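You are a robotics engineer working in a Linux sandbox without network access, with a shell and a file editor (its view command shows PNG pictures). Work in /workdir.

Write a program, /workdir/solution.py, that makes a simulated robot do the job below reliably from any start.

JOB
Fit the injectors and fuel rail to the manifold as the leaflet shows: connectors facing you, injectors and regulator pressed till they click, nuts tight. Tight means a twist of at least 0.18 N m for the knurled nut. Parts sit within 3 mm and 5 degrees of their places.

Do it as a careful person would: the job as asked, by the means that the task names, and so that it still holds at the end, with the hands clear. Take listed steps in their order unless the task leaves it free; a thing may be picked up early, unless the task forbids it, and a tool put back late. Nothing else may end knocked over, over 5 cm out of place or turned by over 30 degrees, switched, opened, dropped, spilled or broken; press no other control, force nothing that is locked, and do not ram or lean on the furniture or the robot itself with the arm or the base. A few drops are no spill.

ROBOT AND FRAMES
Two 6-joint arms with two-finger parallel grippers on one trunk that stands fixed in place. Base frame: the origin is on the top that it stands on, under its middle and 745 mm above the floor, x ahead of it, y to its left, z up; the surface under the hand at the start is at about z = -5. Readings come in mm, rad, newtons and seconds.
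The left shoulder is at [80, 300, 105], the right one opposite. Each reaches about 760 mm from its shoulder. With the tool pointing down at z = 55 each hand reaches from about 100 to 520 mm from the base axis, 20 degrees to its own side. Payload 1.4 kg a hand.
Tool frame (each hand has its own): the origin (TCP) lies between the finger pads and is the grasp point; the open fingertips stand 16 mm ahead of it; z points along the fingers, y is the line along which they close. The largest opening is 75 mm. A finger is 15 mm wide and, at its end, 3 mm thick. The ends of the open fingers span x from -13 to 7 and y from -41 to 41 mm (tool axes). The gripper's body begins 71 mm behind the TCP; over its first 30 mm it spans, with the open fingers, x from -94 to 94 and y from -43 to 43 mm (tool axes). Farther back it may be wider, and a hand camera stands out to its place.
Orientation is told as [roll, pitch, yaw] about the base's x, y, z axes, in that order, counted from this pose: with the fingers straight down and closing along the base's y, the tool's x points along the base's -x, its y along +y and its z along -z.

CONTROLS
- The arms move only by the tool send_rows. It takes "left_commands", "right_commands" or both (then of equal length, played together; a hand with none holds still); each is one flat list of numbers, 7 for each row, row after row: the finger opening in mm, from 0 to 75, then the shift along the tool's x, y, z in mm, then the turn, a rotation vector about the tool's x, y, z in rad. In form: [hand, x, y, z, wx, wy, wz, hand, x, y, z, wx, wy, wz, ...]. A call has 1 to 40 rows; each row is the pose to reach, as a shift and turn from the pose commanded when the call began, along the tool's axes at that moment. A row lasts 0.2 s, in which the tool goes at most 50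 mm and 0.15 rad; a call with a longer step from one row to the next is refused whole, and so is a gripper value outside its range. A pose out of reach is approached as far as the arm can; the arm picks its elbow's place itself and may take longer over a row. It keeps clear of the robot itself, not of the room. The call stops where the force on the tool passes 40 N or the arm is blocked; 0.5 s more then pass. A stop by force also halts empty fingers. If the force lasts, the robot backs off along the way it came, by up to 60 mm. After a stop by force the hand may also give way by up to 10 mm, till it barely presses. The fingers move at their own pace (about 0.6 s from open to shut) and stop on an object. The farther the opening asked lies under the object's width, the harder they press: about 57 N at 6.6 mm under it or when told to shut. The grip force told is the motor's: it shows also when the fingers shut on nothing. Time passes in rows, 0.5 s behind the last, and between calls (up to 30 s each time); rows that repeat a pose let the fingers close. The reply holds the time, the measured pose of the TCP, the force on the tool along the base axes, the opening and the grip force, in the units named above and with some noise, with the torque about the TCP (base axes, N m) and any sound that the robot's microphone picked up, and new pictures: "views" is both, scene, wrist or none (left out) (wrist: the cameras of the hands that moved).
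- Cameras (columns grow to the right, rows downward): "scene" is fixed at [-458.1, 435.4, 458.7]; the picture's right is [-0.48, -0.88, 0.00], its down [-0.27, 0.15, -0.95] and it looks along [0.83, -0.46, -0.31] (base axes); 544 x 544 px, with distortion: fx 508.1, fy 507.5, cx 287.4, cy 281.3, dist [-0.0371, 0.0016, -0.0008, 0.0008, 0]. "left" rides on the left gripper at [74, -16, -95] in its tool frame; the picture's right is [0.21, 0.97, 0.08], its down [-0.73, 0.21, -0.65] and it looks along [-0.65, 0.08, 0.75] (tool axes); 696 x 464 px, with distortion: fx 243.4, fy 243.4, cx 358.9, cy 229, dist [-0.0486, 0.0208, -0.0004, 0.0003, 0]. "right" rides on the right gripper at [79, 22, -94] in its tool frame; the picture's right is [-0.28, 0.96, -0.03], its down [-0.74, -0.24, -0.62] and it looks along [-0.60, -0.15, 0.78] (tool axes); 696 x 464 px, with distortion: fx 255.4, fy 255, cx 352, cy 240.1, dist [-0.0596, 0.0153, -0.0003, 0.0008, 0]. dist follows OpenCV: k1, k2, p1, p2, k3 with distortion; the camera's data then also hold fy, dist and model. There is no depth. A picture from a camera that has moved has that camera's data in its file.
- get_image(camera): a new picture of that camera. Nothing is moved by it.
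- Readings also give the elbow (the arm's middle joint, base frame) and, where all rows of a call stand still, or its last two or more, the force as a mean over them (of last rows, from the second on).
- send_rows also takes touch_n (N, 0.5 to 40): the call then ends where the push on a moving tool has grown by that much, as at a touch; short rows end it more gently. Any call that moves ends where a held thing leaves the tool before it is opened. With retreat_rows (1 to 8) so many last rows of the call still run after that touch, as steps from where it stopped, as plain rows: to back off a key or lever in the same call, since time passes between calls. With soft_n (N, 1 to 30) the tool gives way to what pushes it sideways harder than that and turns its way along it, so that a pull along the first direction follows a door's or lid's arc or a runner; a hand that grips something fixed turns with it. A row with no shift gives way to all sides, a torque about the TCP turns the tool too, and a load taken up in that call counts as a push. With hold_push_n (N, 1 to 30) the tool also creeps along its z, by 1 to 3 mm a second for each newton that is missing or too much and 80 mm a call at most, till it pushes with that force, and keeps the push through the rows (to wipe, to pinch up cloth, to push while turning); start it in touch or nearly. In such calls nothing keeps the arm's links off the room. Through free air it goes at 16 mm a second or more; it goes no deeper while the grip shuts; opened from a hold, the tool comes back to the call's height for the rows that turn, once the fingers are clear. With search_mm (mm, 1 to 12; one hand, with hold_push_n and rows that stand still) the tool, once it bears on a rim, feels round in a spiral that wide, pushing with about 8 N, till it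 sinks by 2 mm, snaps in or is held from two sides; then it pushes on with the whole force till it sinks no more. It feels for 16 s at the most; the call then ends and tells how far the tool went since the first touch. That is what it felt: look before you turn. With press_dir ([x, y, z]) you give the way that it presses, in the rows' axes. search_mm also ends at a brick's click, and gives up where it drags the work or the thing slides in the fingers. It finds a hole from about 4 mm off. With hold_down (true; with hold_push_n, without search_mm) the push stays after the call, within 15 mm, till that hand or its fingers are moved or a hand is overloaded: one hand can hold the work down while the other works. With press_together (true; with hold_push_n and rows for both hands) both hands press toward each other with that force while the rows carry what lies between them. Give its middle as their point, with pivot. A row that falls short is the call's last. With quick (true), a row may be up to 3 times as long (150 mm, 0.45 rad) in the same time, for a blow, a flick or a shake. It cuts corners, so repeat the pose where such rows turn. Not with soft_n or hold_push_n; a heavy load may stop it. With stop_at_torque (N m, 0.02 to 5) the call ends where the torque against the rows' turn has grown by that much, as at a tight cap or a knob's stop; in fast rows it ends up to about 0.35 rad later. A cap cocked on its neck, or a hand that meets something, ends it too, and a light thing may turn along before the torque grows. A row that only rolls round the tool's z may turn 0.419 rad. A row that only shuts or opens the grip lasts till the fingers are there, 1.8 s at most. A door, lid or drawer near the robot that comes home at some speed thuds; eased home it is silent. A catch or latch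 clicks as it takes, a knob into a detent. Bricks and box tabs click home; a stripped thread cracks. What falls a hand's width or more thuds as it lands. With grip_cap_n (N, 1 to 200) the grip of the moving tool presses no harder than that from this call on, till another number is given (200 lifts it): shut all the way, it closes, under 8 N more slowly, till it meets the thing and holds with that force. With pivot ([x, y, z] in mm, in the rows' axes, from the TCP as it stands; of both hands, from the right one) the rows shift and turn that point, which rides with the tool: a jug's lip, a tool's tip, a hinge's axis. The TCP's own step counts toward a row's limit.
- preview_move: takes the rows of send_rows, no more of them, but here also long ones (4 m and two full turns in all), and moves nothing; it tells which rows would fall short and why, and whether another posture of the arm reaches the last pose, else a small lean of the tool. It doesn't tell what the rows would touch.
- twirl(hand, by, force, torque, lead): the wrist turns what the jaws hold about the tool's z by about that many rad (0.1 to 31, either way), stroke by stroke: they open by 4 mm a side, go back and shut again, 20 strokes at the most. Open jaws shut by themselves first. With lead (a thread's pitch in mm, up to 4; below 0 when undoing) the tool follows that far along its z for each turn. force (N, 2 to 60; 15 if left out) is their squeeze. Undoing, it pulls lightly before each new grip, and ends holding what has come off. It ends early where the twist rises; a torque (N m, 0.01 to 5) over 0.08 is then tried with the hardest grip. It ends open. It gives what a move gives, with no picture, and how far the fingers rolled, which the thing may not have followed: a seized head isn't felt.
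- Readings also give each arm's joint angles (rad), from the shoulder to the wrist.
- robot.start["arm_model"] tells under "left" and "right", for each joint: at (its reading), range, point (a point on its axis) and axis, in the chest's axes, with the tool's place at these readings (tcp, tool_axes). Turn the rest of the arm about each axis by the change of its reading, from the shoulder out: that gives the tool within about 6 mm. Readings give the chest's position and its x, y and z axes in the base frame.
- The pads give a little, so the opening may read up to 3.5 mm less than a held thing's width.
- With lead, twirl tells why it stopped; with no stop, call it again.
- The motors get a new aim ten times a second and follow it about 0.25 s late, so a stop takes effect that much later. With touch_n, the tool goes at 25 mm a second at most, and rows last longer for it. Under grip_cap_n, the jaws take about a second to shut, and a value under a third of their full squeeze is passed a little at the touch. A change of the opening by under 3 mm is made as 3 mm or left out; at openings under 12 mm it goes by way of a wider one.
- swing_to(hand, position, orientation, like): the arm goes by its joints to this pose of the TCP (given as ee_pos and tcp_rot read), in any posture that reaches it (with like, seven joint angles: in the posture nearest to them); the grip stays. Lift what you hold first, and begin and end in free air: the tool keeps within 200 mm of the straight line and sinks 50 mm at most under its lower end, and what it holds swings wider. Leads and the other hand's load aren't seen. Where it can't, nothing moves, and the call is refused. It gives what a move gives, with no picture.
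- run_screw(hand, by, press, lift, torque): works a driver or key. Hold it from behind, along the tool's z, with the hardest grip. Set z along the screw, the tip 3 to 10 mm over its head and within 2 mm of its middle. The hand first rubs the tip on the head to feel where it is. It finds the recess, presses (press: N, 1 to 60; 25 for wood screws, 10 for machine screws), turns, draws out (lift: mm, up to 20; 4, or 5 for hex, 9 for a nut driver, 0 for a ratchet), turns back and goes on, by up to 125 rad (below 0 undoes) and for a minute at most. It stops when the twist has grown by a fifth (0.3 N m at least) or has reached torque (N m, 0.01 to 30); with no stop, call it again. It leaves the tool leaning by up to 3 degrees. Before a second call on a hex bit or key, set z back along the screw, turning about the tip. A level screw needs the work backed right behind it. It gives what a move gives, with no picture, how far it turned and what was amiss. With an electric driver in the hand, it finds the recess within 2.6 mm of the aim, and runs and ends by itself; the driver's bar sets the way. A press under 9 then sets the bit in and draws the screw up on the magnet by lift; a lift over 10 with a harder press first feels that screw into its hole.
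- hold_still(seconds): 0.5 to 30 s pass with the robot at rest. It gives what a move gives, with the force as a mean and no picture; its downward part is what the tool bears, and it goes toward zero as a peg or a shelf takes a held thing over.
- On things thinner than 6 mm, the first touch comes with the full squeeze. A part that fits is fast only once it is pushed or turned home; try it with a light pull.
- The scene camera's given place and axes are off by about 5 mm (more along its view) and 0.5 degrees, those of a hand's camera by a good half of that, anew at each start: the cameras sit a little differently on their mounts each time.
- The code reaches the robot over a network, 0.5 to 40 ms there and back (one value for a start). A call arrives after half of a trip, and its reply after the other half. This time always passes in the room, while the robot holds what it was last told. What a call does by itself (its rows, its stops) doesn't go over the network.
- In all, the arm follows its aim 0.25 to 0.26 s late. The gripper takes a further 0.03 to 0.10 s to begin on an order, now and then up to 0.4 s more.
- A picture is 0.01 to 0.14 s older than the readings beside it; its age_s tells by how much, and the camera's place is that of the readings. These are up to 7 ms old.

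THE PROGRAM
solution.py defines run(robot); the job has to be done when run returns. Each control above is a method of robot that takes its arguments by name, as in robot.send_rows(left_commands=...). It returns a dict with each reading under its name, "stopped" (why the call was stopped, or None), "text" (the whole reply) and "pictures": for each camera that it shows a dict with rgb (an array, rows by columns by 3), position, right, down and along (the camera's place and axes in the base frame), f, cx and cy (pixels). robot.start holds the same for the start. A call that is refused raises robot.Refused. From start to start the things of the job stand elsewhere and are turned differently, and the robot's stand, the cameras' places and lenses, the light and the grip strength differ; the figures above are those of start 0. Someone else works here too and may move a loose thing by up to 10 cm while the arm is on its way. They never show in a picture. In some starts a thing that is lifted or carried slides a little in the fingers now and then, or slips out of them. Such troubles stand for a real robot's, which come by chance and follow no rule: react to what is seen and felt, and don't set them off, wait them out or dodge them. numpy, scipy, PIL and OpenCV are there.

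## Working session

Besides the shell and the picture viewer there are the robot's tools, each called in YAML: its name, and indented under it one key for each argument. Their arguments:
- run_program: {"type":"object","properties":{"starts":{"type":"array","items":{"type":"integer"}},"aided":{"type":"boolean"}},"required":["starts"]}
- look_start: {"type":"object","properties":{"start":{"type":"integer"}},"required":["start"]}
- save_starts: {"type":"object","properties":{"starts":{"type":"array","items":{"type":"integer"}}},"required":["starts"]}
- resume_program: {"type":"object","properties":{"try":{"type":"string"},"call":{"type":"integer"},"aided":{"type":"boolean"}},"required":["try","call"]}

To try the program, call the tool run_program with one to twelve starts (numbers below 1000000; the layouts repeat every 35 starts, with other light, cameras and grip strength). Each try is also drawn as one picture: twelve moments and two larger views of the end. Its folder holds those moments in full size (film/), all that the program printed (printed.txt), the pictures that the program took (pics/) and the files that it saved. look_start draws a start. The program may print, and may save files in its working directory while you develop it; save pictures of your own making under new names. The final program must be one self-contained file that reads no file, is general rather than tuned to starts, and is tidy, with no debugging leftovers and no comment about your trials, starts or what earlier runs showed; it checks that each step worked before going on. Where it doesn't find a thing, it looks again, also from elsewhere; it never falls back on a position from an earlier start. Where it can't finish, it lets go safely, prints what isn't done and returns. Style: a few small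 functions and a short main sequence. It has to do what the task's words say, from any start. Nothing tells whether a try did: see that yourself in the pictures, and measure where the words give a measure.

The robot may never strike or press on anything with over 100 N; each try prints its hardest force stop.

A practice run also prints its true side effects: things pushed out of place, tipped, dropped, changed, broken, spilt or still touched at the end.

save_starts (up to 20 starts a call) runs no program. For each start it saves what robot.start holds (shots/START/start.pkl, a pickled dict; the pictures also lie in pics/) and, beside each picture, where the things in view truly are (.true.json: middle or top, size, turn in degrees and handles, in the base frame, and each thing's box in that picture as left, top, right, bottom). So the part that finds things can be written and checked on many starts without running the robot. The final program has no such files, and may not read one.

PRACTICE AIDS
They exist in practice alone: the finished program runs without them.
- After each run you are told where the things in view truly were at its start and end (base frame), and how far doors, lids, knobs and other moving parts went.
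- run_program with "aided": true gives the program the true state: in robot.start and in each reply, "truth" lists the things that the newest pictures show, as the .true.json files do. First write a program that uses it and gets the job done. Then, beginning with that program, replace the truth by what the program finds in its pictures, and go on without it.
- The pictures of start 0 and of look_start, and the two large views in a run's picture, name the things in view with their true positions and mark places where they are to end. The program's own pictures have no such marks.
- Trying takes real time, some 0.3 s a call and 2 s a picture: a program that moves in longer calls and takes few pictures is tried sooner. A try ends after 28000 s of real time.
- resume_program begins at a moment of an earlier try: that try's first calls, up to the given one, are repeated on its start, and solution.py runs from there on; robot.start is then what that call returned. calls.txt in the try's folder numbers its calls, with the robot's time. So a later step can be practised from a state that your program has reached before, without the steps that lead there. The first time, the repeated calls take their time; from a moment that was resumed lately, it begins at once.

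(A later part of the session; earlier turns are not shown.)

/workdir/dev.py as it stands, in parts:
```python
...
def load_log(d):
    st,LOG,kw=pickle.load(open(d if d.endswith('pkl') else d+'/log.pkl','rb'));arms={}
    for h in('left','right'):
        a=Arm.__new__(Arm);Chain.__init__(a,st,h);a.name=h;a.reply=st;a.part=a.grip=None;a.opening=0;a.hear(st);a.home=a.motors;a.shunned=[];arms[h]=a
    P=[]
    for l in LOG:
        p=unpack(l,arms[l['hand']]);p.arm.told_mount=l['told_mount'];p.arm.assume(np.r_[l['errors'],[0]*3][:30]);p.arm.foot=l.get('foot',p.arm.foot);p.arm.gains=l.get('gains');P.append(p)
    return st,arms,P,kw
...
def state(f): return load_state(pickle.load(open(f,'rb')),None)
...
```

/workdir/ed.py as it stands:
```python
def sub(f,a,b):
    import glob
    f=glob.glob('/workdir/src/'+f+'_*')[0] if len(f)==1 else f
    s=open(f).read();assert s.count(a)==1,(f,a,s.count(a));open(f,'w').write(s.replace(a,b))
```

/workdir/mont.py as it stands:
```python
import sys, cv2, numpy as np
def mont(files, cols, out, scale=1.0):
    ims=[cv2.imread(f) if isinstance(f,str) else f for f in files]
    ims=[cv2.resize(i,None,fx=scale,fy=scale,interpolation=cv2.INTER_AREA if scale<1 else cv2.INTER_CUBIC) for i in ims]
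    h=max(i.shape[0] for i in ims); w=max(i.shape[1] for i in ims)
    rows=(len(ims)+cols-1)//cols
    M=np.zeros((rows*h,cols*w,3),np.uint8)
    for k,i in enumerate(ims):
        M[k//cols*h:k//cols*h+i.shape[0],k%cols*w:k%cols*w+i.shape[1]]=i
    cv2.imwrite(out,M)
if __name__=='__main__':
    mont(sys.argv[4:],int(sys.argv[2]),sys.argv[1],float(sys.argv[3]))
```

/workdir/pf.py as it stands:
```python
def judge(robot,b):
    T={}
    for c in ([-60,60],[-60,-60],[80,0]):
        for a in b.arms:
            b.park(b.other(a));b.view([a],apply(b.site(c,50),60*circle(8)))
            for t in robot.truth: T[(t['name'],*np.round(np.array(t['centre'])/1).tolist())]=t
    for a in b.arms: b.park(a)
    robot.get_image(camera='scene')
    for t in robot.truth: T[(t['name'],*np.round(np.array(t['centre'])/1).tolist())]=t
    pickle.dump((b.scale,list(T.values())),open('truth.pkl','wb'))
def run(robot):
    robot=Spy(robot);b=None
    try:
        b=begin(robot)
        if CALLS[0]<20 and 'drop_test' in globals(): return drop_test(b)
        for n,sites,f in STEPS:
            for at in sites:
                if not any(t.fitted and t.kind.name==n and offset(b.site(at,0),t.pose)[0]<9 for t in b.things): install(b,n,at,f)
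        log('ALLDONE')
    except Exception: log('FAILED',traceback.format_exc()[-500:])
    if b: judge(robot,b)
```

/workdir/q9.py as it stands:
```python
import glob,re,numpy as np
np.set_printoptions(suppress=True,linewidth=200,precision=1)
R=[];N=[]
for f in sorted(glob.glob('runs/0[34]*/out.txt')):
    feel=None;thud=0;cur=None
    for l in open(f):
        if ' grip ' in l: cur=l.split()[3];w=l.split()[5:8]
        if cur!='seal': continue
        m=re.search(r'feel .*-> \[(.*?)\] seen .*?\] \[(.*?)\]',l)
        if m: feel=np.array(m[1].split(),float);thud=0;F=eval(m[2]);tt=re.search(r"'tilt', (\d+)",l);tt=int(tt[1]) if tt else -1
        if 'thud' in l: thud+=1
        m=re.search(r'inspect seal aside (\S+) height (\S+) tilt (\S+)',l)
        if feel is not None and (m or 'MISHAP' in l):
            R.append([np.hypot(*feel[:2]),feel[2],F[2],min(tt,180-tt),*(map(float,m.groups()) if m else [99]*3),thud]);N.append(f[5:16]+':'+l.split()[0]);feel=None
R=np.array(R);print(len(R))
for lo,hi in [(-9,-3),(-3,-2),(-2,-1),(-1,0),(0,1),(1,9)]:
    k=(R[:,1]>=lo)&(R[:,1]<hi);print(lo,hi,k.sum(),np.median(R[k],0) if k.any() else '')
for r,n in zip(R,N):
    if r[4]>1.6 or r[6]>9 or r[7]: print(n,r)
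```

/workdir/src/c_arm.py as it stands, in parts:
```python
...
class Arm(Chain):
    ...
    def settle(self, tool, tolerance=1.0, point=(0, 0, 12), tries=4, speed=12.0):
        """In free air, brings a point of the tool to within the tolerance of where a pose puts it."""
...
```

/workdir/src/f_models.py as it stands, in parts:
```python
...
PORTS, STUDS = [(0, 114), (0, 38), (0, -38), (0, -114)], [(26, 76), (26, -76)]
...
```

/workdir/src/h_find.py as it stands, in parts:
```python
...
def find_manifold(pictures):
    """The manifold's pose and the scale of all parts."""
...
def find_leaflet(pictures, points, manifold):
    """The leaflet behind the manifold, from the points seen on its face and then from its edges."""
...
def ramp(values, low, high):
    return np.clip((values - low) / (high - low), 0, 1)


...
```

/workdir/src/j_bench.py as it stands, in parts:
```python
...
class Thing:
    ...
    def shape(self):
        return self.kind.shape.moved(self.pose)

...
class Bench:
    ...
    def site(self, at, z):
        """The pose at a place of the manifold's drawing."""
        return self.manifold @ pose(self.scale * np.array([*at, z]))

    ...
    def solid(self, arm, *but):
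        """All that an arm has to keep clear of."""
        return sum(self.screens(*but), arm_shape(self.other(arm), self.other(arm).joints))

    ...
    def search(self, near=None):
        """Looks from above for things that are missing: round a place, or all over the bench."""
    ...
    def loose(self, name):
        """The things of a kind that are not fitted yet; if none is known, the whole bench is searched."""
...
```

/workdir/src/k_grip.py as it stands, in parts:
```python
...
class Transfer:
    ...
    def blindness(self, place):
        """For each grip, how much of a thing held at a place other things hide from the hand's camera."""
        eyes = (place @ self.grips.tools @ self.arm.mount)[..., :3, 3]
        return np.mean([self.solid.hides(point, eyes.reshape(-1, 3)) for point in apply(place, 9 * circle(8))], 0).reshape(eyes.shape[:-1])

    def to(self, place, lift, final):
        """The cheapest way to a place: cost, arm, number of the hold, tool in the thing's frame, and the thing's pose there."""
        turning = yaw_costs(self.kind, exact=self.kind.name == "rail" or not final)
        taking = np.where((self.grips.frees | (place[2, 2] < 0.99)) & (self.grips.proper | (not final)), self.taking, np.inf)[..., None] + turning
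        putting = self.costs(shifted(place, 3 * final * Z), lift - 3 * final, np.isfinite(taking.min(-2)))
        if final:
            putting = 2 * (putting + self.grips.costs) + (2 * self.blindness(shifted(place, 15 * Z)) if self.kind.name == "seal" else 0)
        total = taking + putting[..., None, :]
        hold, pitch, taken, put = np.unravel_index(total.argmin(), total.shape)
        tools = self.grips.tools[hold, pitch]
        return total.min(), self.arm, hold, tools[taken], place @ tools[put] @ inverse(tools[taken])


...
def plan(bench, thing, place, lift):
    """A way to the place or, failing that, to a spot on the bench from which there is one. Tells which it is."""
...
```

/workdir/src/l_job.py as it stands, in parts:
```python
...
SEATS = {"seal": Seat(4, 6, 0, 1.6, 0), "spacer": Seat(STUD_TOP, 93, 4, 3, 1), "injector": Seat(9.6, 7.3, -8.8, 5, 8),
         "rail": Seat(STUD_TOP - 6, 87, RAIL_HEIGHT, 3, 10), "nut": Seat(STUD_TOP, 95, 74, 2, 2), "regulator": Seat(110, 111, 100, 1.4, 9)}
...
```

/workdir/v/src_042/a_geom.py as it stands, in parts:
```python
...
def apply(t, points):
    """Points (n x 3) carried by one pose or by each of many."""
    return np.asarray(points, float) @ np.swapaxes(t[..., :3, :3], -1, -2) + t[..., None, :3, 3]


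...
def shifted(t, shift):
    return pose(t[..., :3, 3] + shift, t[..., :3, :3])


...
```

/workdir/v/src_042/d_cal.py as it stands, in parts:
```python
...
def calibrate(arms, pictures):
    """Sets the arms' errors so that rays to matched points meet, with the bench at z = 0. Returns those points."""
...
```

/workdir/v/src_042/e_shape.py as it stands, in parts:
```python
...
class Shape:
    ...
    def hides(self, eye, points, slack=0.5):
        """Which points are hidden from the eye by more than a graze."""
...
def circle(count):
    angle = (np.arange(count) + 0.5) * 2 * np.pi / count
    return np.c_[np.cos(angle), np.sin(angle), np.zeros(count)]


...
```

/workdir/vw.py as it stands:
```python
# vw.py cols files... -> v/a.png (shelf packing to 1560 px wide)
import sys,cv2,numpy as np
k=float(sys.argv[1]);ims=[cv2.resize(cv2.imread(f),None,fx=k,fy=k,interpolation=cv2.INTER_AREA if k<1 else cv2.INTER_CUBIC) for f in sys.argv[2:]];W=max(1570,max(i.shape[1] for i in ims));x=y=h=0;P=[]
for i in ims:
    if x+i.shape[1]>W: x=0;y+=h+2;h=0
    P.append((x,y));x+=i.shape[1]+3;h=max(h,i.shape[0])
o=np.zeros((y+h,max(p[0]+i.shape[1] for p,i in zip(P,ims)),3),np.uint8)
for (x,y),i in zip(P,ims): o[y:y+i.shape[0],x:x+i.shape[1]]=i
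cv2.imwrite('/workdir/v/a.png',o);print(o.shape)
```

View /workdir/v/a.png

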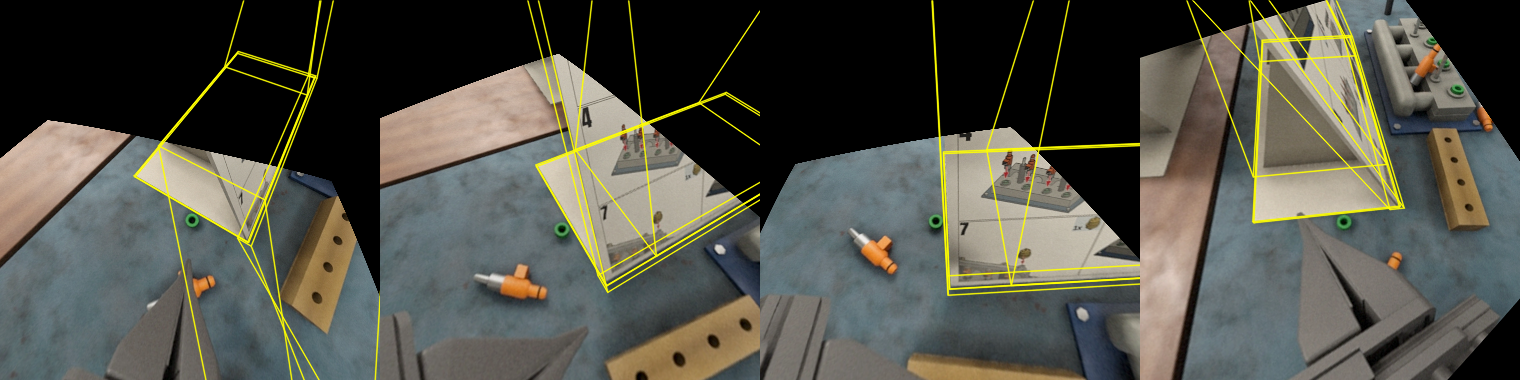

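```bash
cd /workdir; sed "s#runs/0\[34\]\*#runs/043*#" q9.py > /tmp/q9.py; python3 /tmp/q9.py; grep -h "let go" runs/043*/out.txt | awk '{d=$5-$6; if (d>2.5||d<-2.5) print}' | head; A=255 N=8 W=200 ./lg 043_start35 'reach|touch|press|!!|inspect'; A=105 N=7 W=200 ./lg 043_start46 'reach|touch|press|!!|inspect';  A=900 N=14 W=200 ./lg 043_start35 'plan|feel|sight|reach|press|!!|inspect|MISHAP'
```

```text
40
-9 -3 1 [ 0.3 -3.9  1.8  1.   0.8 -0.1  1.3  0. ]
-3 -2 5 [ 0.8 -2.3  0.7  2.   0.9  0.   1.9  0. ]
-2 -1 8 [ 0.5 -1.3  0.7  1.   0.8  1.6  1.4  0. ]
-1 0 11 [ 0.7 -0.3  1.5  2.   0.7  3.4  1.4  0. ]
0 1 14 [1.1 0.1 2.2 1.5 0.7 4.  1.2 0. ]
1 9 1 [1.3 1.1 0.8 2.  1.  3.8 5.1 0. ]
043_start35:218 [ 0.4 -2.1  0.7  2.   3.5  3.3 20.4  0. ]
043_start41:326 [ 1.1 -1.4  0.8  2.   2.1  2.4 14.9  0. ]
043_start46:173 [ 1.5  0.8  0.8  3.   2.3  2.8 14.9  0. ]
043_start49:220 [ 0.7 -0.8  2.   2.   1.   2.  11.3  0. ]
256 437 inspect seal aside 1.3 height 4.3 tilt 3.7 yaw 142.4 False [([418 -102 49] tilt 4 yaw 33 [43 55])]
256 437 reach seal 0.83 right hold 0 pitch 0 turn 0
264 450 touch [-0.21 -0.73 5.08] [-1.1 0.6 3.4] 8.1
265 454 !! send_rows stopped in row 12 (right hand): the force on the tool passed its limit at 40 N 
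265 454 MISHAP the right arm stopped: stopped in row 12 (right hand): the force on the tool passed its limit at 40 N 
268 457 reach seal 1.30 right hold 0 pitch 0 turn 0
276 466 touch [-0.43 0.12 1.26] [0.9 0.2 0.5] 9.9
277 469 press 18 [-0.14 2.93 -5.18] [-0.6 0.3 19.4] False
106 168 inspect seal aside 1.5 height 3.6 tilt 8 yaw -29.7 False [([378 131 44] tilt 8 yaw 27 [37 51])]
106 168 reach seal 0.80 left hold 0 pitch 0 turn 0
114 182 touch [-0.62 0.41 6.36] [0.4 0.8 5.1] 7.9
115 185 !! send_rows stopped in row 12 (left hand): the force on the tool passed its limit at 40 N 
115 185 MISHAP the left arm stopped: stopped in row 12 (left hand): the force on the tool passed its limit at 40 N 
118 188 reach seal 1.95 left hold 0 pitch 15 turn 0
125 202 touch [-0.26 0.5 4.14] [-0.6 -0.3 2.9] 8.2
902 1374 sight injector 0.29 2 [0.48 -0.24 -0.7 -0.1 0.22 -0.25]
904 1377 feel [0.03 0.96 3.78] -> [0.39 -0.13 -0.34] seen [0.39 -0.13 -0.34] [-0.5 0.9 1.4] [([434 -188 95] tilt 3 yaw -37 [48 143])]
909 1380 sight injector 0.24 2 [0.33 -0.07 -0.3 0.12 -0.13 -0.23]
913 1385 feel [1.34 -0.45 5.13] -> [2.5 0.12 -0.42] seen [2.5 0.12 -0.42] [-0.6 0.9 3.8] [([438 -189 95] tilt 4 yaw -36 [48 143])]
919 1388 sight injector 0.25 2 [0.59 0.41 -3.15 -0.17 1.98 0.2 ]
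923 1398 feel [-1.22 0.49 4.92] -> [1.11 -1.1 -0.53] seen [1.11 -1.1 -0.53] [-0.7 1.3 2.1] [([438 -192 95] tilt 4 yaw -36 [48 143])]
927 1400 sight injector 0.26 2 [0.86 -0.55 -0.69 0.3 3.16 0.38]
931 1406 feel [1.88 -1.6 4.09] -> [4.87 -0.02 -0.7 ] seen [4.87 -0.02 -0.7 ] [0.4 1.4 2.4] [([440 -188 96] tilt 1 yaw -36 [49 142])]
937 1409 sight injector 0.27 2 [-0.34 -0.37 -0.44 -0.06 0.15 0.07]
941 1414 feel [0.64 0.03 2.21] -> [2.18 0.98 -1.18] seen [2.18 0.98 -1.18] [0 0.6 1.4] [([439 -187 95] tilt 3 yaw -36 [48 143])]
945 1415 sight injector 0.24 2 [0.17 -0.37 -1.29 -0.01 -0.6 -0.53]
951 1420 sight injector 0.16 2 [-1.68 2.67 2.61 -0.39 -6.37 1.15]
951 1420 feel [0.4 2.42 3.54] -> [1.52 0.8 -1.85] seen [1.94 0.37 -3.08] [-1.1 1.3 2.6] [([438 -187 95] tilt 4 yaw -36 [48 143])]
954 1429 press 8 [3.34 -0.59 10.09] [0.2 -0.7 10.8] False
```

```bash
cd /workdir; A=840 N=9 W=200 ./lg 043_start35 'plan|grip|refit|register|!!|MISHAP'; A=954 N=9 W=200 ./lg 043_start35 'plan|grip|refit|!!|MISHAP';python3 vw.py 1 runs/043_start35/s/0902_sight.jpg runs/043_start35/s/0937_sight.jpg runs/043_start35/s/0951_sight.jpg; for k in seal spacer injector rail nut regulator; do echo -n "$k "; grep -h "sight $k" runs/04[23]_*/out.txt | awk '{print $5}' | sort -n | awk '{a[NR]=$1} END{for(i=1;i<=NR;i+=int(NR/12)) printf "%s ", a[i]; print NR}'; done
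```

```text
847 1318 register left 0.49 [0.59 -0.88 -0.6 1.74 2.43 1.05] doubt 0
848 1318 register right 0.39 [-2.96 0.37 0.33 0.01 0.83 1.28] doubt 0
855 1333 register left 0.51 [0.53 -0.8 -0.26 0.5 0.52 1.12] doubt 0
856 1333 register right 0.32 [-1.56 1.39 -0.82 1.7 -0.41 1.08] doubt 0
864 1341 register left 0.52 [0.47 -0.65 -0.18 0.85 0.11 0.66] doubt 0
865 1341 register right 0.28 [-0.93 0.62 -0.37 -1.56 0.74 0.56] doubt 0
872 1346 register left 0.53 [0.27 -0.53 -0.13 0.81 -0.09 0.5 ] doubt 0
873 1346 register right 0.41 [0.01 0. 0.11 1.91 -1.55 -0. ] doubt 0
884 1360 register left 0.51 [-2.66 1.18 -0.08 2.41 3.8 0.64] doubt 0
967 1449 refit injector 0.07 -0.00 [3.27 3.32 2.74 -3.96 2.71 108.14]
967 1449 MISHAP the injector is not where it was put [inspect] [([411 -104 75] tilt 1 yaw -79 [28 122])]
993 1494 plan injector [416.45 -304.68 9.6 ] direct 1.01 right hold 0 pitch 45 [431.55 -180.37 35.16]
997 1504 refit injector 0.57 1.43 [0.03 -0.5 1.99 3.46 -0.24 -0.75]
1002 1509 grip injector width 11.5 of 12.6 44.7 off [0.63 0.46 -0.07]
1036 1560 refit injector 0.57 1.43 [-0.42 0.06 0.67 0.2 0.75 2.97]
1048 1579 !! send_rows None heard: snap
1059 1594 refit injector 0.57 1.44 [-0.53 -0.25 0.56 -0.11 -0.43 -0.34]
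1059 1594 plan rail [294.06 -84.81 22.87] direct 1.89 right hold 0 pitch 15 [408.97 -63.07 111.28]
(260, 1566, 3)
seal 0.28 0.38 0.41 0.43 0.44 0.45 0.45 0.47 0.48 0.49 0.50 0.52 0.54 0.59 106
spacer 0.44 0.51 0.56 0.58 0.58 0.60 0.61 0.62 0.64 0.69 0.70 0.72 0.76 74
injector 0.16 0.30 0.38 0.40 0.42 0.43 0.44 0.45 0.46 0.47 0.49 0.51 0.55 191
rail 0.29 0.30 0.36 0.36 0.37 0.38 0.38 0.39 0.40 0.41 0.42 0.43 0.43 0.44 0.44 0.45 0.48 34
nut 0.34 0.44 0.47 0.48 0.50 0.53 0.55 0.56 0.58 0.59 0.61 0.64 0.67 74
regulator 0.27 0.33 0.35 0.35 0.36 0.37 0.37 0.38 0.39 0.39 0.40 0.41 0.43 0.46 0.51 43
```

View /workdir/v/a.png

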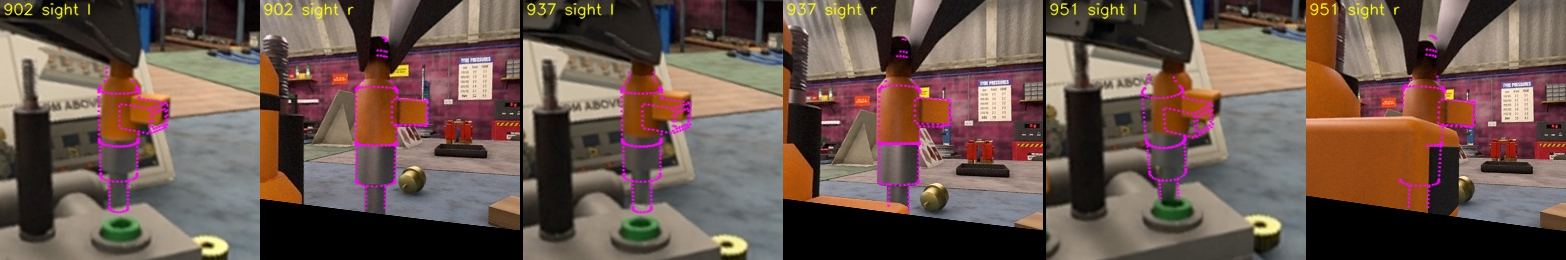

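```bash
cd /workdir; cat > q12.py <<'E'
import glob,re,sys,collections,numpy as np
R=collections.defaultdict(list)
for f in sorted(glob.glob('runs/03[5-9]*/out.txt')+glob.glob('runs/04*/out.txt')):
    cur=None
    for l in open(f):
        m=re.search(r'plan (\w+) .*\] (direct|relay) (\S+) (\w+) hold (\d) pitch (\S+)',l)
        if m:
            cur=[0,f[5:16]+':'+l.split()[0],m[3]]
            if m[2]=='direct': R[m[1],int(m[5]),int(float(m[6]))].append(cur)
        if ' feel ' in l and cur: cur[0]+=1
for k in sorted(R):
    v=[c for c in R[k] if c[0]]
    if v and k[0] in('injector','regulator'): print(*k,len(v),'%.1f'%np.mean([c[0] for c in v]),[c for c in v if c[0]>5])
for k in sorted(R):
    v=[c for c in R[k] if c[0]>5]
    if v and k[0] not in('injector','regulator'): print(*k,v)
E
python3 q12.py | cut -c1-200;  A=780 N=22 W=170 ./lg 043_start35 'plan|grip|register right|feel|travel right'
```

```text
injector 0 -82 7 2.3 [[7, '042_start56:465', '3.93']]
injector 0 -75 5 4.2 [[7, '038_start2/:902', '2.93'], [10, '038_start24:418', '3.51']]
injector 0 -68 8 2.4 [[12, '043_start35:826', '1.83']]
injector 0 -60 3 1.0 []
injector 0 -53 12 1.7 []
injector 0 -30 1 1.0 []
injector 0 45 48 1.2 []
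injector 0 53 20 1.1 []
injector 0 60 17 1.5 [[6, '038_start1/:495', '1.99']]
injector 0 68 18 1.4 [[6, '038_start2/:778', '2.48']]
injector 0 75 3 1.0 []
regulator 0 -82 3 1.3 []
regulator 0 -75 4 1.5 []
regulator 0 -68 3 1.3 []
regulator 0 53 8 1.5 []
regulator 0 60 6 1.3 []
regulator 0 68 1 1.0 []
regulator 1 53 1 2.0 []
regulator 1 60 3 1.0 []
regulator 1 68 1 1.0 []
seal 0 0 [[12, '042_start16:236', '0.35']]
782 1221 travel right 2 [0.54 0.42 1.15 1.29 1.83 0.72]
785 1224 register right 0.43 [0.14 0.11 -0.9 -3.61 5.24 -0.27] doubt 0
797 1242 travel right 2 [0.71 0.26 1.47 1.01 1.65 -0.12]
803 1251 register right 0.49 [-0.16 -0.37 0.56 0.23 3.35 3.06] doubt 0
803 1251 plan injector [453.4 174.01 10.08] relay 1.18 left hold 0 pitch 75 [219.83 -100.79 10.35]
804 1255 travel right 1 [-0.29 -0.55 1.89 1.33 1.55 0.04]
814 1269 grip injector width 11.8 of 12.6 36.4 off [-0.13 0.46 -0.47]
826 1285 plan injector [192.26 -51.22 10.21] direct 1.83 right hold 0 pitch -68 [431.55 -180.37 35.16]
829 1291 travel right 1 [1.4 0.49 1.61 1.34 1.81 -0.7 ]
837 1302 grip injector width 11.5 of 12.6 43.3 off [-0.13 -0. -0.22]
839 1304 travel right 2 [0.69 0.34 1.57 1.18 2.74 1.5 ]
848 1318 register right 0.39 [-2.96 0.37 0.33 0.01 0.83 1.28] doubt 0
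852 1332 feel [-0.02 0.21 3.86] -> [2.18 0.75 1.27] seen [2.18 0.75 1.27] [-0.9 0.7 3.8] [([432 -185 95] tilt 4 yaw -38 [47 142])]
856 1333 register right 0.32 [-1.56 1.39 -0.82 1.7 -0.41 1.08] doubt 0
860 1338 feel [0.19 0.11 3.12] -> [-0.7 -0.34 -1. ] seen [-0.7 -0.34 -1. ] [-0.3 0.2 1.5] [([432 -187 94] tilt 3 yaw -38 [47 141])]
865 1341 register right 0.28 [-0.93 0.62 -0.37 -1.56 0.74 0.56] doubt 0
869 1345 feel [1.36 0.11 3.91] -> [2.23 0.73 -0.07] seen [2.23 0.73 -0.07] [0.7 1.4 2] [([436 -188 96] tilt 3 yaw -38 [48 143])]
873 1346 register right 0.41 [0.01 0. 0.11 1.91 -1.55 -0. ] doubt 0
877 1351 feel [0.45 0.1 3.2 ] -> [3.48 -0.89 0.97] seen [3.48 -0.89 0.97] [-1.5 1.4 2.9] [([435 -188 96] tilt 3 yaw -37 [48 143])]
885 1360 register right 0.38 [-0.65 0.21 0.16 -0.52 -0.28 0.33] doubt 0
889 1366 feel [0.37 -1.83 5.3 ] -> [1.69 1.5 1.04] seen [1.69 1.5 1.04] [-0.3 0.3 1.8] [([434 -185 96] tilt 1 yaw -36 [49 143])]
893 1367 register right 0.33 [-0.2 0.42 -0.97 0.81 -0.91 0.2 ] doubt 0
```

```bash
cd /workdir; cat > e.py <<'E'
from ed import sub
sub('k','''        """For each grip, how much of a thing held at a place other things hide from the hand's camera."""
        eyes = (place @ self.grips.tools @ self.arm.mount)[..., :3, 3]
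        return np.mean([self.solid.hides(point, eyes.reshape(-1, 3)) for point in apply(place, 9 * circle(8))], 0).reshape(eyes.shape[:-1])
''','''        """For each grip at a place, the cost of the hand's camera looking from behind something or from too low."""
        eyes = (place @ self.grips.tools @ self.arm.mount)[..., :3, 3]
        hidden = np.mean([self.solid.hides(point, eyes.reshape(-1, 3)) for point in apply(place, 9 * circle(8))], 0)
        return 2 * hidden.reshape(eyes.shape[:-1]) + 1.2 * ramp(eyes[..., 2], 125, 100)
''')
sub('k''',''' + (2 * self.blindness(shifted(place, 15 * Z)) if self.kind.name == "seal" else 0)''',''' + self.blindness(shifted(place, (lift - 7) * Z))''')
E
PYTHONPATH=. python3 e.py; cat > z1.py <<'E'
from dev import *
fs=sorted(glob.glob('runs/043_start35/s/*_state.pkl'))
for n,name,at in (803,'injector',PORTS[3]),(1059,'rail',(0,0)):
    b=state([f for f in fs if '%04d'%n in f][0]);seat=SEATS[name];t0=time.time()
    plan(b,b.loose(name)[0],b.site(at,seat.end),(seat.rim-seat.end)*b.scale+18);print(time.time()-t0)
E
python3 z1.py; A=236 N=16 W=190 ./lg 042_start16 'plan|grip|feel|sight|!!'; grep -h "state done regulator" runs/043*/out.txt
```

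```text
803 0 plan injector [453.4  174.01  10.08] relay 1.30 left hold 0 pitch 82 [171.98 -34.79  10.35]
37.956732749938965
1059 0 plan rail [294.06 -84.81  22.87] direct 1.92 right hold 0 pitch 15 [408.97 -63.07 111.28]
11.36788034439087
236 365 plan seal [266.13 118.14 5.13] direct 0.35 right hold 0 pitch 0 [418.71 -230.05 44.49]
250 386 grip seal width 17 of 21.5 7.1 off [1.37 -0.06 -2.43]
260 403 sight seal 0.43 2 [-0.04 0.33 -1.26 -0.28 -1.17 -0.05]
262 406 feel [-0.22 -0.95 3.64] -> [1.88 0.02 -1.13] seen [1.88 0.02 -1.13] [0.5 1.4 4.5] [([426 -226 51] tilt 14 yaw -84 [42 60])]
267 408 sight seal 0.40 2 [2.18 0.18 -0.1 -0.07 14.6 0.03]
271 418 feel [-2.82 0.13 2.85] -> [-1.62 0.59 -0.03] seen [-1.62 0.59 -0.03] [-1.9 0.7 1.8] [([424 -225 53] tilt 3 yaw -85 [46 59])]
276 421 sight seal 0.43 2 [-0.05 0.21 -0.29 -0.05 0.99 0.01]
280 426 feel [4.2 0.74 7.59] -> [4.53 0.98 7.03] seen [4.53 0.98 7.03] [-1.6 1.4 9.4] [([429 -225 60] tilt 1 yaw -85 [54 65])]
290 433 sight seal 0.44 2 [0.38 0.35 0.06 0.11 -1.12 -0.04]
294 438 feel [-1.9 -2.87 7.2 ] -> [-1.73 -3.02 6.75] seen [-1.73 -3.02 6.75] [-4.6 0 10.3] [([424 -228 60] tilt 3 yaw -85 [54 66])]
307 447 sight seal 0.44 2 [0.05 -0.17 0.2 -0.16 0.92 -0.02]
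311 452 feel [4.38 2.88 6.7 ] -> [4.65 4.11 2.54] seen [4.65 4.11 2.54] [-2.3 3.8 2.6] [([430 -221 55] tilt 1 yaw -85 [50 61])]
320 458 sight seal 0.42 2 [-0.93 -0.54 0.24 0.22 0.24 -0.19]
324 464 feel [6.45 2.31 7.64] -> [7.04 2.26 6.86] seen [7.04 2.26 6.86] [-3.4 2 7.3] [([432 -224 60] tilt 0 yaw -85 [54 65])]
328 465 sight seal 0.44 2 [0.97 -0.01 -0.5 0.03 -0.17 0.13]
332 470 feel [0.93 -3.7 7.16] -> [1.83 -2.79 6.29] seen [1.83 -2.79 6.29] [-3.6 -0.5 11.9] [([428 -229 60] tilt 1 yaw -86 [54 65])]
2145 2964 == state done regulator cpu 431 real 3618
1597 2279 == state done regulator cpu 304 real 2985
1593 2307 == state done regulator cpu 261 real 2914
1764 2514 == state done regulator cpu 354 real 3275
1632 2460 == state done regulator cpu 413 real 3423
1796 2620 == state done regulator cpu 601 real 3658
1734 2383 == state done regulator cpu 311 real 3042
1925 2716 == state done regulator cpu 298 real 3058
1882 2582 == state done regulator cpu 329 real 3125
```

```bash
cd /workdir; cat > e.py <<'E'
from ed import sub
sub('l','''        arm.settle(shifted(tool, (rim + 3.5) * Z), 1.1, arm.grip[:3, 3], 3, 3)
''','''        if arm.settle(shifted(tool, (rim + 3.5) * Z), 1.1, arm.grip[:3, 3], 3, 3) > 5 and attempt > 2:
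            break
''')
E
PYTHONPATH=. python3 e.py; cat src/d_cal.py; sed -n 122,217p src/h_find.py; cat build.py
```

```text
# ---------------------------------------------------------------- self-calibration

# Motor angles from which a hand camera sees its half of the bench; both arms use them, mirrored.
SURVEY = np.array([
    [0.47, 0.35, 1.47, 1.37, 0.80, 1.17], [0.51, 0.39, 1.25, 1.04, 0.85, 1.77], [-0.25, 0.26, 1.25, 1.44, 0.95, 1.83],
    [-0.39, 0.37, 1.46, 1.34, 0.78, 1.40], [0.35, -0.50, 2.17, 0.92, 0.99, 1.89], [-0.70, -0.80, 2.31, 1.16, 0.90, 1.89],
    [-0.65, -0.28, 1.99, 1.17, 0.81, 1.45], [-0.55, -0.18, 1.70, 1.40, 1.37, 0.28], [-0.16, -0.65, 2.20, 1.40, 2.40, -0.56],
    [0.14, -0.16, 1.99, 1.35, 2.25, -1.85], [0.18, 0.20, 1.61, 1.43, 2.28, -1.39], [-0.03, 0.33, 1.34, 1.27, 1.98, -1.81],
    [0.66, -0.42, 2.12, 1.36, 2.36, -1.53], [0.92, 0.16, 1.73, 1.43, 2.40, -1.53], [0.60, 0.10, 1.40, 1.45, 1.57, 0.00],
    [0.10, 0.10, 1.40, 1.45, 1.57, 0.00]])
PARK = np.array([-0.3, -0.6, 1.9, 1.3, 1.57, 0.0])


def lift_clear(arm):
    arm.glide([arm.aim - [0, 0.25, 0, 0, 0, 0]], opening=0)
    arm.recall_aim()
    arm.glide([PARK])


def survey(arms, variety):
    """Has each hand take pictures of its half of the bench."""
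    pictures = []
    for arm in arms:
        for aim in SURVEY - variety * RANDOM.uniform([-1, 0, 0, 0, 0, -2], [1, 1, 0, 1, 0, 2], SURVEY.shape):
            arm.glide([aim], speed=40, rest=1)
            pictures.append(arm.look())
        arm.glide([PARK])
    return pictures


def features(picture):
    grey = cv2.createCLAHE(2, (6, 4)).apply(cv2.cvtColor(picture.rgb, cv2.COLOR_RGB2GRAY))
    points, looks = cv2.SIFT_create(2000, contrastThreshold=0.015).detectAndCompute(grey, None)
    return picture.sights(np.array([p.pt for p in points]) - 0.25), np.sqrt(looks / looks.sum(1, keepdims=True))


def matches(pictures):
    """Pairs of picture numbers, and the directions in which both see one point."""
    found, pairs = [features(p) for p in pictures], []
    for i, j in itertools.combinations(range(len(pictures)), 2):
        if pictures[i].pose[:3, 2] @ pictures[j].pose[:3, 2] < 0.3:
            continue
        alike = found[i][1] @ found[j][1].T
        mate, best = alike.argmax(1), alike.max(1)
        good = alike.argmax(0)[mate] == np.arange(len(mate))
        alike[np.arange(len(mate)), mate] = 0
        good &= (1 - best < 0.6 * (1 - alike.max(1))) & (norm(found[i][0] - found[j][0][mate]) > 0.02)
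        a, b = found[i][0][good], found[j][0][mate[good]]
        if len(a) >= 15:
            mask = cv2.findEssentialMat(a[:, :2], b[:, :2], np.eye(3), cv2.USAC_ACCURATE, 0.999, 0.004)[1]
            kept = np.flatnonzero(mask) if mask is not None and mask.sum() >= 12 else []
            pairs += [np.r_[i, j, a[k], b[k]] for k in kept[::len(kept) // 60 + 1]]
    pairs = np.array(pairs)
    return pairs[:, 0].astype(int), pairs[:, 1].astype(int), pairs[:, 2:5], pairs[:, 5:]


def calibrate(arms, pictures):
    """Sets the arms' errors so that rays to matched points meet, with the bench at z = 0. Returns those points."""
    i, j, a, b = matches(pictures)
    motors, lags = np.array([p.motors for p in pictures]), np.array([p.lag for p in pictures])

    def rays(x):
        poses = np.zeros((len(pictures), 4, 4))
        for arm, part in zip(arms, x.reshape(2, -1)):
            arm.assume(USUAL_ERRORS + ERROR_SPREAD * part)
            own = [p.arm is arm for p in pictures]
            poses[own] = arm.tool_at(arm.true_joints(motors[own], lags[own])) @ arm.mount
        return (poses[i, :3, 3], poses[j, :3, 3] - poses[i, :3, 3],
                np.einsum("nab,nb->na", poses[i, :3, :3], a), np.einsum("nab,nb->na", poses[j, :3, :3], b))

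    def misses(x):
        _, baseline, u, v = rays(x)
        across = np.cross(baseline, u)
        return 250 * (across * v).sum(1) / np.hypot(norm(across), norm(np.cross(baseline, v)))

    def residuals(x, scale):
        miss = misses(x) / scale
        return np.r_[np.sign(miss) * scale * np.sqrt(np.log1p(miss ** 2)) / 2, x]

    x = np.zeros(2 * len(USUAL_ERRORS))
    for scale in (10, 2, 0.6):
        x = least_squares(residuals, x, args=(scale,), method="lm", ftol=1e-5).x
    eye, baseline, u, v = rays(x)
    normal = np.cross(u, v)
    points = eye + u * ((np.cross(baseline, v) * normal).sum(1) / norm(normal) ** 2)[:, None]
    points = points[(abs(misses(x)) < 1) & (norm(np.cross(unit(u), unit(v))) > 0.2)]
    level = inverse(bench_plane(points))
    for arm in arms:
        arm.foot = level @ arm.foot
    for picture in pictures:
        picture.locate()
    return apply(level, points)


def bench_plane(points):
    """A pose on the plane in which most of the low points lie."""
    points = points[(abs(points - [300, 0, 0]) < [300, 550, 30]).all(1)]
    terms = np.c_[points[:, :2], np.ones(len(points))]
    plane = np.array([0, 0, np.percentile(points[:, 2], 30)])
    for scale in np.geomspace(5, 1.5, 20):
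        trust = 1 / (1 + ((points[:, 2] - terms @ plane) / scale) ** 2)
        plane = np.linalg.lstsq(terms * trust[:, None], points[:, 2] * trust, rcond=None)[0]
    return pose([0, 0, plane[2]], spin([plane[1], -plane[0], 0]))


def ramp(values, low, high):
    return np.clip((values - low) / (high - low), 0, 1)


@functools.lru_cache(maxsize=100)
def tint_layer(picture, tint):
    """How well each pixel has the tint, on a logarithmic scale."""
    rgb = cv2.GaussianBlur(picture.rgb * picture.arm.gains / 255, (0, 0), 0.8)
    light, red, yellow = cv2.split(cv2.cvtColor(np.minimum(rgb, 1), cv2.COLOR_RGB2Lab))
    blue = (rgb[..., 2] - rgb[..., 0]) / (rgb[..., 2] + rgb[..., 0] + 0.04)
    if tint == "green":
        share = ramp((rgb[..., 1] - rgb[..., ::2].max(-1)) / (rgb[..., 1] + 0.12), 0.07, 0.16)
    elif tint == "plain":
        share = ramp(blue, 0.15, 0.08)
    elif tint == "dark":
        share = ramp(rgb[..., 2] / np.median(rgb[..., 2][picture.unhidden > 0]), 0.9, 0.6) * (0.4 + 0.6 * ramp(blue, 0.2, 0.12))
    else:
        share = ramp(yellow + red / 2, 4, 14) * ramp(red, -18, -10)
        share = np.maximum(share, ramp(picture.lab[..., 0], 85, 95)) if tint == "brass" else share
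    return np.uint8(100 * np.log1p(11.5 * share) + 0.5)


def tint_at(pictures, tint, points, steep=0):
    """From 0 to 1: whether all the pictures show the tint at the points."""
    return np.expm1(plan_view(pictures, lambda picture: tint_layer(picture, tint), points, steep) / 100) / 11.5


class Kind:
    """A kind of thing: its shape, the tint of some of its solids, and the ways in which it rests on the bench."""

    def __init__(self, name, count, shape, tint, support, tilts, tinted=slice(None), round_=False, lookalikes=()):
        self.name, self.count, self.shape, self.tint, self.support, self.round = name, count, shape, tint, support, round_
        self.skin, self.lookalikes = shape.skin(2.5), lookalikes
        self.radius = norm(self.skin - (self.skin.min(0) + self.skin.max(0)) / 2).max()
        self.coloured = Shape(shape.solids[tinted])
        spots = np.random.default_rng(0).uniform(self.skin.min(0) - 8, self.skin.max(0) + 8, (4000, 3))
        depth = self.coloured.distance(spots)
        self.inside, self.outside = spots[depth < -1][:40], spots[(depth > 3) & (depth < 7)][:40]
        self.middle, self.outmost = spots[depth < 0].mean(0), spots[np.argsort(norm(spots[:, :2]) * (depth < -1.5))[-12:]]
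        self.girth = norm((self.inside - self.middle)[:, :2]).mean()
        self.rests = self.resting(tilts)

    def resting(self, tilts):
        """Poses in which the thing, turned by each rotation vector, touches the bench."""
        return [pose([0, 0, -(self.skin @ axes[2]).min()], axes) for axes in spin(np.reshape(tilts, (-1, 3)))]

    def leeway(self, t, shift, tumbled):
        """Twists by which a resting or tumbled thing may be off a guess."""
        swing, middle = min(0.06, 1.6 / self.radius) * shift, apply(t, [self.middle])[0]
        twists = leeway(t, [shift, shift, shift if tumbled else 1], [swing if tumbled else 0.015] * 2 + [swing], middle)
        return np.c_[twists, leeway(t, 0, [0, 0, 0.08 * shift], axes=t[:3, :3])] if self.name == "injector" else twists

    def likeness(self, poses, pictures):
        """How well the tint fills the thing at each pose, less how far it spills over."""
        share = tint_at(pictures, self.tint, apply(poses, np.vstack([self.inside, self.outside])))
        return share[:, :len(self.inside)].mean(1) - 0.8 * share[:, len(self.inside):].mean(1)


def make_kinds(scale):
    upright, lying = [0, 0, 0], [np.pi / 2, 0, 0]
    stands = [Kind(name, 1, box(-np.array(size) * scale / 2, np.array(size) * scale / 2), "warm", 0.6, [upright, lying])
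              for name, size in STAND_SIZES.items()]
    kinds = [Kind("rail", 1, RAIL.moved(scale=scale), None, 0.42, [upright, [0, -np.pi / 2, 0], [-0.2, 2.48, 0], [-3.09, 0, 0]]),
             Kind("seal", 4, SEAL.moved(scale=scale), "green", 0.6, upright, round_=True),
             *stands,
             Kind("injector", 4, INJECTOR.moved(scale=scale), "warm", 0.42, [lying, np.negative(lying)], slice(2, None),
                  lookalikes=pose(axes=about(Z, np.radians(np.arange(20, 360, 20))))),
             Kind("regulator", 1, REGULATOR.moved(scale=scale), "brass", 0.33, [1.82, 0, 0], slice(1, None), round_=True),
             Kind("nut", 2, NUT.moved(scale=scale), "brass", 0.58, upright, slice(1), round_=True,
                  lookalikes=[pose(15 * scale * Z, DOWN)]),
             Kind("spacer", 2, SPACER.moved(scale=scale), "dark", 0.45, upright, round_=True)]
    return {kind.name: kind for kind in kinds}


def guess_poses(kind, spot, pictures, tumbled, rng):
    """A few different poses near a spot that suit the tints in the pictures."""
    poses = pose(axes=about(Z, rng.uniform(-np.pi, np.pi, 900))) @ np.array(kind.rests)[rng.integers(len(kind.rests), size=900)]
    free = np.array([1, 1, 0, 0, 0, 1.0])
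    if tumbled:
        standing = about(Z, rng.uniform(-np.pi, np.pi, 150))
        poses, free = pose(axes=np.vstack([Rotation.random(2500, random_state=rng).as_matrix(), standing, DOWN @ standing])), np.ones(6)
    middles = poses @ pose(kind.middle)
    middles[:, :3, 3] += (spot + rng.normal(size=(len(poses), 3)) * (1 + kind.radius / 10) - middles[:, :3, 3]) * free[:3]
    likeness, chosen = kind.likeness(middles @ pose(-kind.middle), pictures), []
    for k in np.argsort(-likeness)[:600 if kind.round else 200]:
        turns = [middles[k, :3, :3].T @ other[:3, :3] for other in chosen]
        if len(chosen) < (12 if tumbled or kind.round else 5) and all(turn[2, 2] < 0.92 if kind.round else np.trace(turn) < 2.7 for turn in turns):
            chosen.append(middles[k])
    middles = np.array(chosen)
    for size in (1, 0.7, 0.5, 0.3):
        twists = rng.normal(size=(50, len(middles), 6)) * np.repeat([4, 0 if kind.round else min(0.25, 6 / kind.radius)], 3) * free * size
        twists[0] = 0
        tried = nudge(middles, twists)
        likeness = kind.likeness((tried @ pose(-kind.middle)).reshape(-1, 4, 4), pictures).reshape(50, -1)
# build.py [probe.py [state.pkl]] -> solution.py ; no args: final (DBG lines stripped)
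import os,sys,glob,base64,zlib
s=''.join(open(f).read() for f in sorted(glob.glob('/workdir/src/*.py')))
if len(sys.argv)==1: s=''.join(l for l in s.splitlines(True) if not l.rstrip().endswith('# DBG'))
else:
    s+=open('/workdir/dbg.py').read()
    s+='STATE=%s\n'%('pickle.loads(zlib.decompress(base64.b64decode(%r)))'%base64.b64encode(zlib.compress(open(sys.argv[2],'rb').read())) if len(sys.argv)>2 else None)
    s+='STATES=[%s]\n'%','.join('pickle.loads(zlib.decompress(base64.b64decode(%r)))'%base64.b64encode(zlib.compress(open(f,'rb').read())) for f in glob.glob('/workdir/st/*.pkl')*(len(sys.argv)==2 and 'FRESH' not in os.environ))
    s+=open(sys.argv[1]).read()
open('/workdir/solution.py','w').write(s);compile(s,'solution.py','exec');print(len(s.splitlines()),'lines')
```

```bash
cd /workdir; cat > q13.py <<'E'
import glob,re,sys,numpy as np
for f in sorted(glob.glob('runs/%s*/out.txt'%sys.argv[1])):
    T=[];out=[]
    for l in open(f):
        m=re.match(r'\d+ \d+ +s \[.*\[(.*?)\]',l)
        if m: T.append(eval(m[1])[2])
        if 'done nut' in l: out.append('free %.2f max %.2f last %s'%(np.median(T),np.percentile(T,90),T[-2:]));T=[]
    print(f[5:16],*out,sep=' | ')
E
python3 q13.py '04[23]'
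```

```text
042_start15
042_start16 | free 0.05 max 0.07 last [0.07, 0.67] | free 0.04 max 0.07 last [0.11, 0.68]
042_start17 | free 0.05 max 0.08 last [0.04, 0.46] | free 0.04 max 0.06 last [0.24, 0.55]
042_start37
042_start40 | free 0.04 max 0.06 last [0.06, 0.59] | free 0.05 max 0.08 last [0.04, 0.37]
042_start42 | free 0.05 max 0.08 last [0.02, 0.76] | free 0.04 max 0.06 last [0.06, 0.57]
042_start48 | free 0.04 max 0.07 last [0.04, 0.63] | free 0.05 max 0.08 last [0.32, 0.43]
042_start55 | free 0.05 max 0.15 last [0.28, 0.65] | free 0.04 max 0.07 last [0.07, 0.61]
042_start56 | free 0.05 max 0.08 last [0.32, 0.49] | free 0.04 max 0.07 last [0.04, 0.41]
042_start57 | free 0.04 max 0.07 last [0.21, 0.53] | free 0.05 max 0.07 last [0.06, 0.6]
043_start35 | free 0.05 max 0.07 last [0.24, 0.49] | free 0.06 max 0.08 last [0.07, 0.35]
043_start36 | free 0.05 max 0.07 last [0.07, 0.5] | free 0.03 max 0.06 last [0.03, 0.45]
043_start38 | free 0.04 max 0.06 last [0.06, 0.57] | free 0.04 max 0.06 last [0.04, 0.48]
043_start39 | free 0.05 max 0.19 last [0.32, 0.53] | free 0.04 max 0.07 last [0.24, 0.57]
043_start41 | free 0.05 max 0.08 last [0.09, 0.48] | free 0.04 max 0.08 last [0.05, 0.51]
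043_start43 | free 0.04 max 0.08 last [0.04, 0.82] | free 0.05 max 0.07 last [0.09, 0.66]
043_start44 | free 0.05 max 0.07 last [0.03, 0.39] | free 0.04 max 0.06 last [0.14, 0.45]
043_start46 | free 0.04 max 0.07 last [0.21, 0.38] | free 0.05 max 0.07 last [0.08, 0.49]
043_start49 | free 0.04 max 0.07 last [0.11, 0.72] | free 0.04 max 0.07 last [0.03, 0.33]
043_start50
```

```bash
cd /workdir; cat > q14.py <<'E'
import glob,re,sys,numpy as np
for f in sorted(glob.glob('runs/%s*/out.txt'%sys.argv[1])):
    T=[]
    for l in open(f):
        m=re.match(r'\d+ \d+ +s \[.*\[(.*?)\]',l)
        if m: T.append(eval(m[1])[2])
        m=re.search(r'inspect nut aside \S+ height (\S+)',l)
        if m: h=m[1]
        if 'done nut' in l:
            if max(T[:-2])>.16 or T[-1]<.4: print(f[5:16],h,len(T),[(k-len(T),t) for k,t in enumerate(T) if t>.14])
            T=[]
E
python3 q14.py '0[34]' 2>&1 | cut -c1-220; grep -h -B1 "done nut" runs/04[23]*/out.txt | grep inspect | awk '{printf "%s ", $8}'
```

```text
Traceback (most recent call last):
  File "/workdir/q14.py", line 6, in <module>
    if m: T.append(eval(m[1])[2])
                   ~~~~~~~~~~^^^
IndexError: tuple index out of range
0.5 1.0 1.1 0.9 0.2 0.4 0.5 0.3 0.2 0.9 0.9 0.6 0.3 1.7 0.4 1.1 0.5 0.9 0.1 0.6 0.8 0.6 0.6 0.3 0.7 0.7 1.3 0.9 0.5 1.2 0.6 0.2 0.2 0.7 
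```

```bash
cd /workdir; python3 q14.py '03[5-8]' 2>&1 | cut -c1-200; python3 q14.py '04' 2>&1 | cut -c1-200; grep -n "attempt > 2" src/l_job.py
```

```text
037_start11 0.8 51 [(-1, 0.39)]
037_start19 0.7 28 [(-3, 0.25), (-2, 0.28), (-1, 0.58)]
037_start20 0.6 26 [(-1, 0.35)]
038_start1/ 0.4 58 [(-2, 0.16), (-1, 0.34)]
038_start14 0.8 35 [(-1, 0.36)]
038_start23 1.1 57 [(-1, 0.35)]
042_start40 0.4 49 [(-1, 0.37)]
042_start48 0.9 33 [(-3, 0.29), (-2, 0.32), (-1, 0.43)]
042_start55 0.9 27 [(-3, 0.24), (-2, 0.28), (-1, 0.65)]
042_start56 0.3 42 [(-3, 0.18), (-2, 0.32), (-1, 0.49)]
042_start56 1.7 143 [(-83, 0.19), (-1, 0.41)]
043_start35 0.5 75 [(-3, 0.28), (-2, 0.24), (-1, 0.49)]
043_start35 0.9 34 [(-1, 0.35)]
043_start39 0.6 48 [(-6, 0.24), (-5, 0.18), (-4, 0.21), (-3, 0.22), (-2, 0.32), (-1, 0.53)]
043_start44 0.5 76 [(-1, 0.39)]
043_start46 0.6 52 [(-2, 0.21), (-1, 0.38)]
043_start49 0.7 34 [(-1, 0.33)]
44:        if arm.settle(shifted(tool, (rim + 3.5) * Z), 1.1, arm.grip[:3, 3], 3, 3) > 5 and attempt > 2:
```

```bash
cd /workdir; cp -r src v/src_044; FRESH=1 python3 build.py pf.py; python3 - <<'E'
import sys;sys.path.insert(0,'.')
from dev import *
st,arms,P,kw=load_log('runs/043_start50');arms=list(arms.values())
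pts=calibrate(arms,P);M,su,sc=find_manifold(P);L=find_leaflet(P,pts,M);print(L.solids[1][:4])
E
```

```text
2056 lines
[[ 543.75 -286.58   -0.  ]
 [ 497.15  166.24    0.  ]
 [ 754.07 -264.94   -0.  ]
 [ 707.47  187.89    0.  ]]
```

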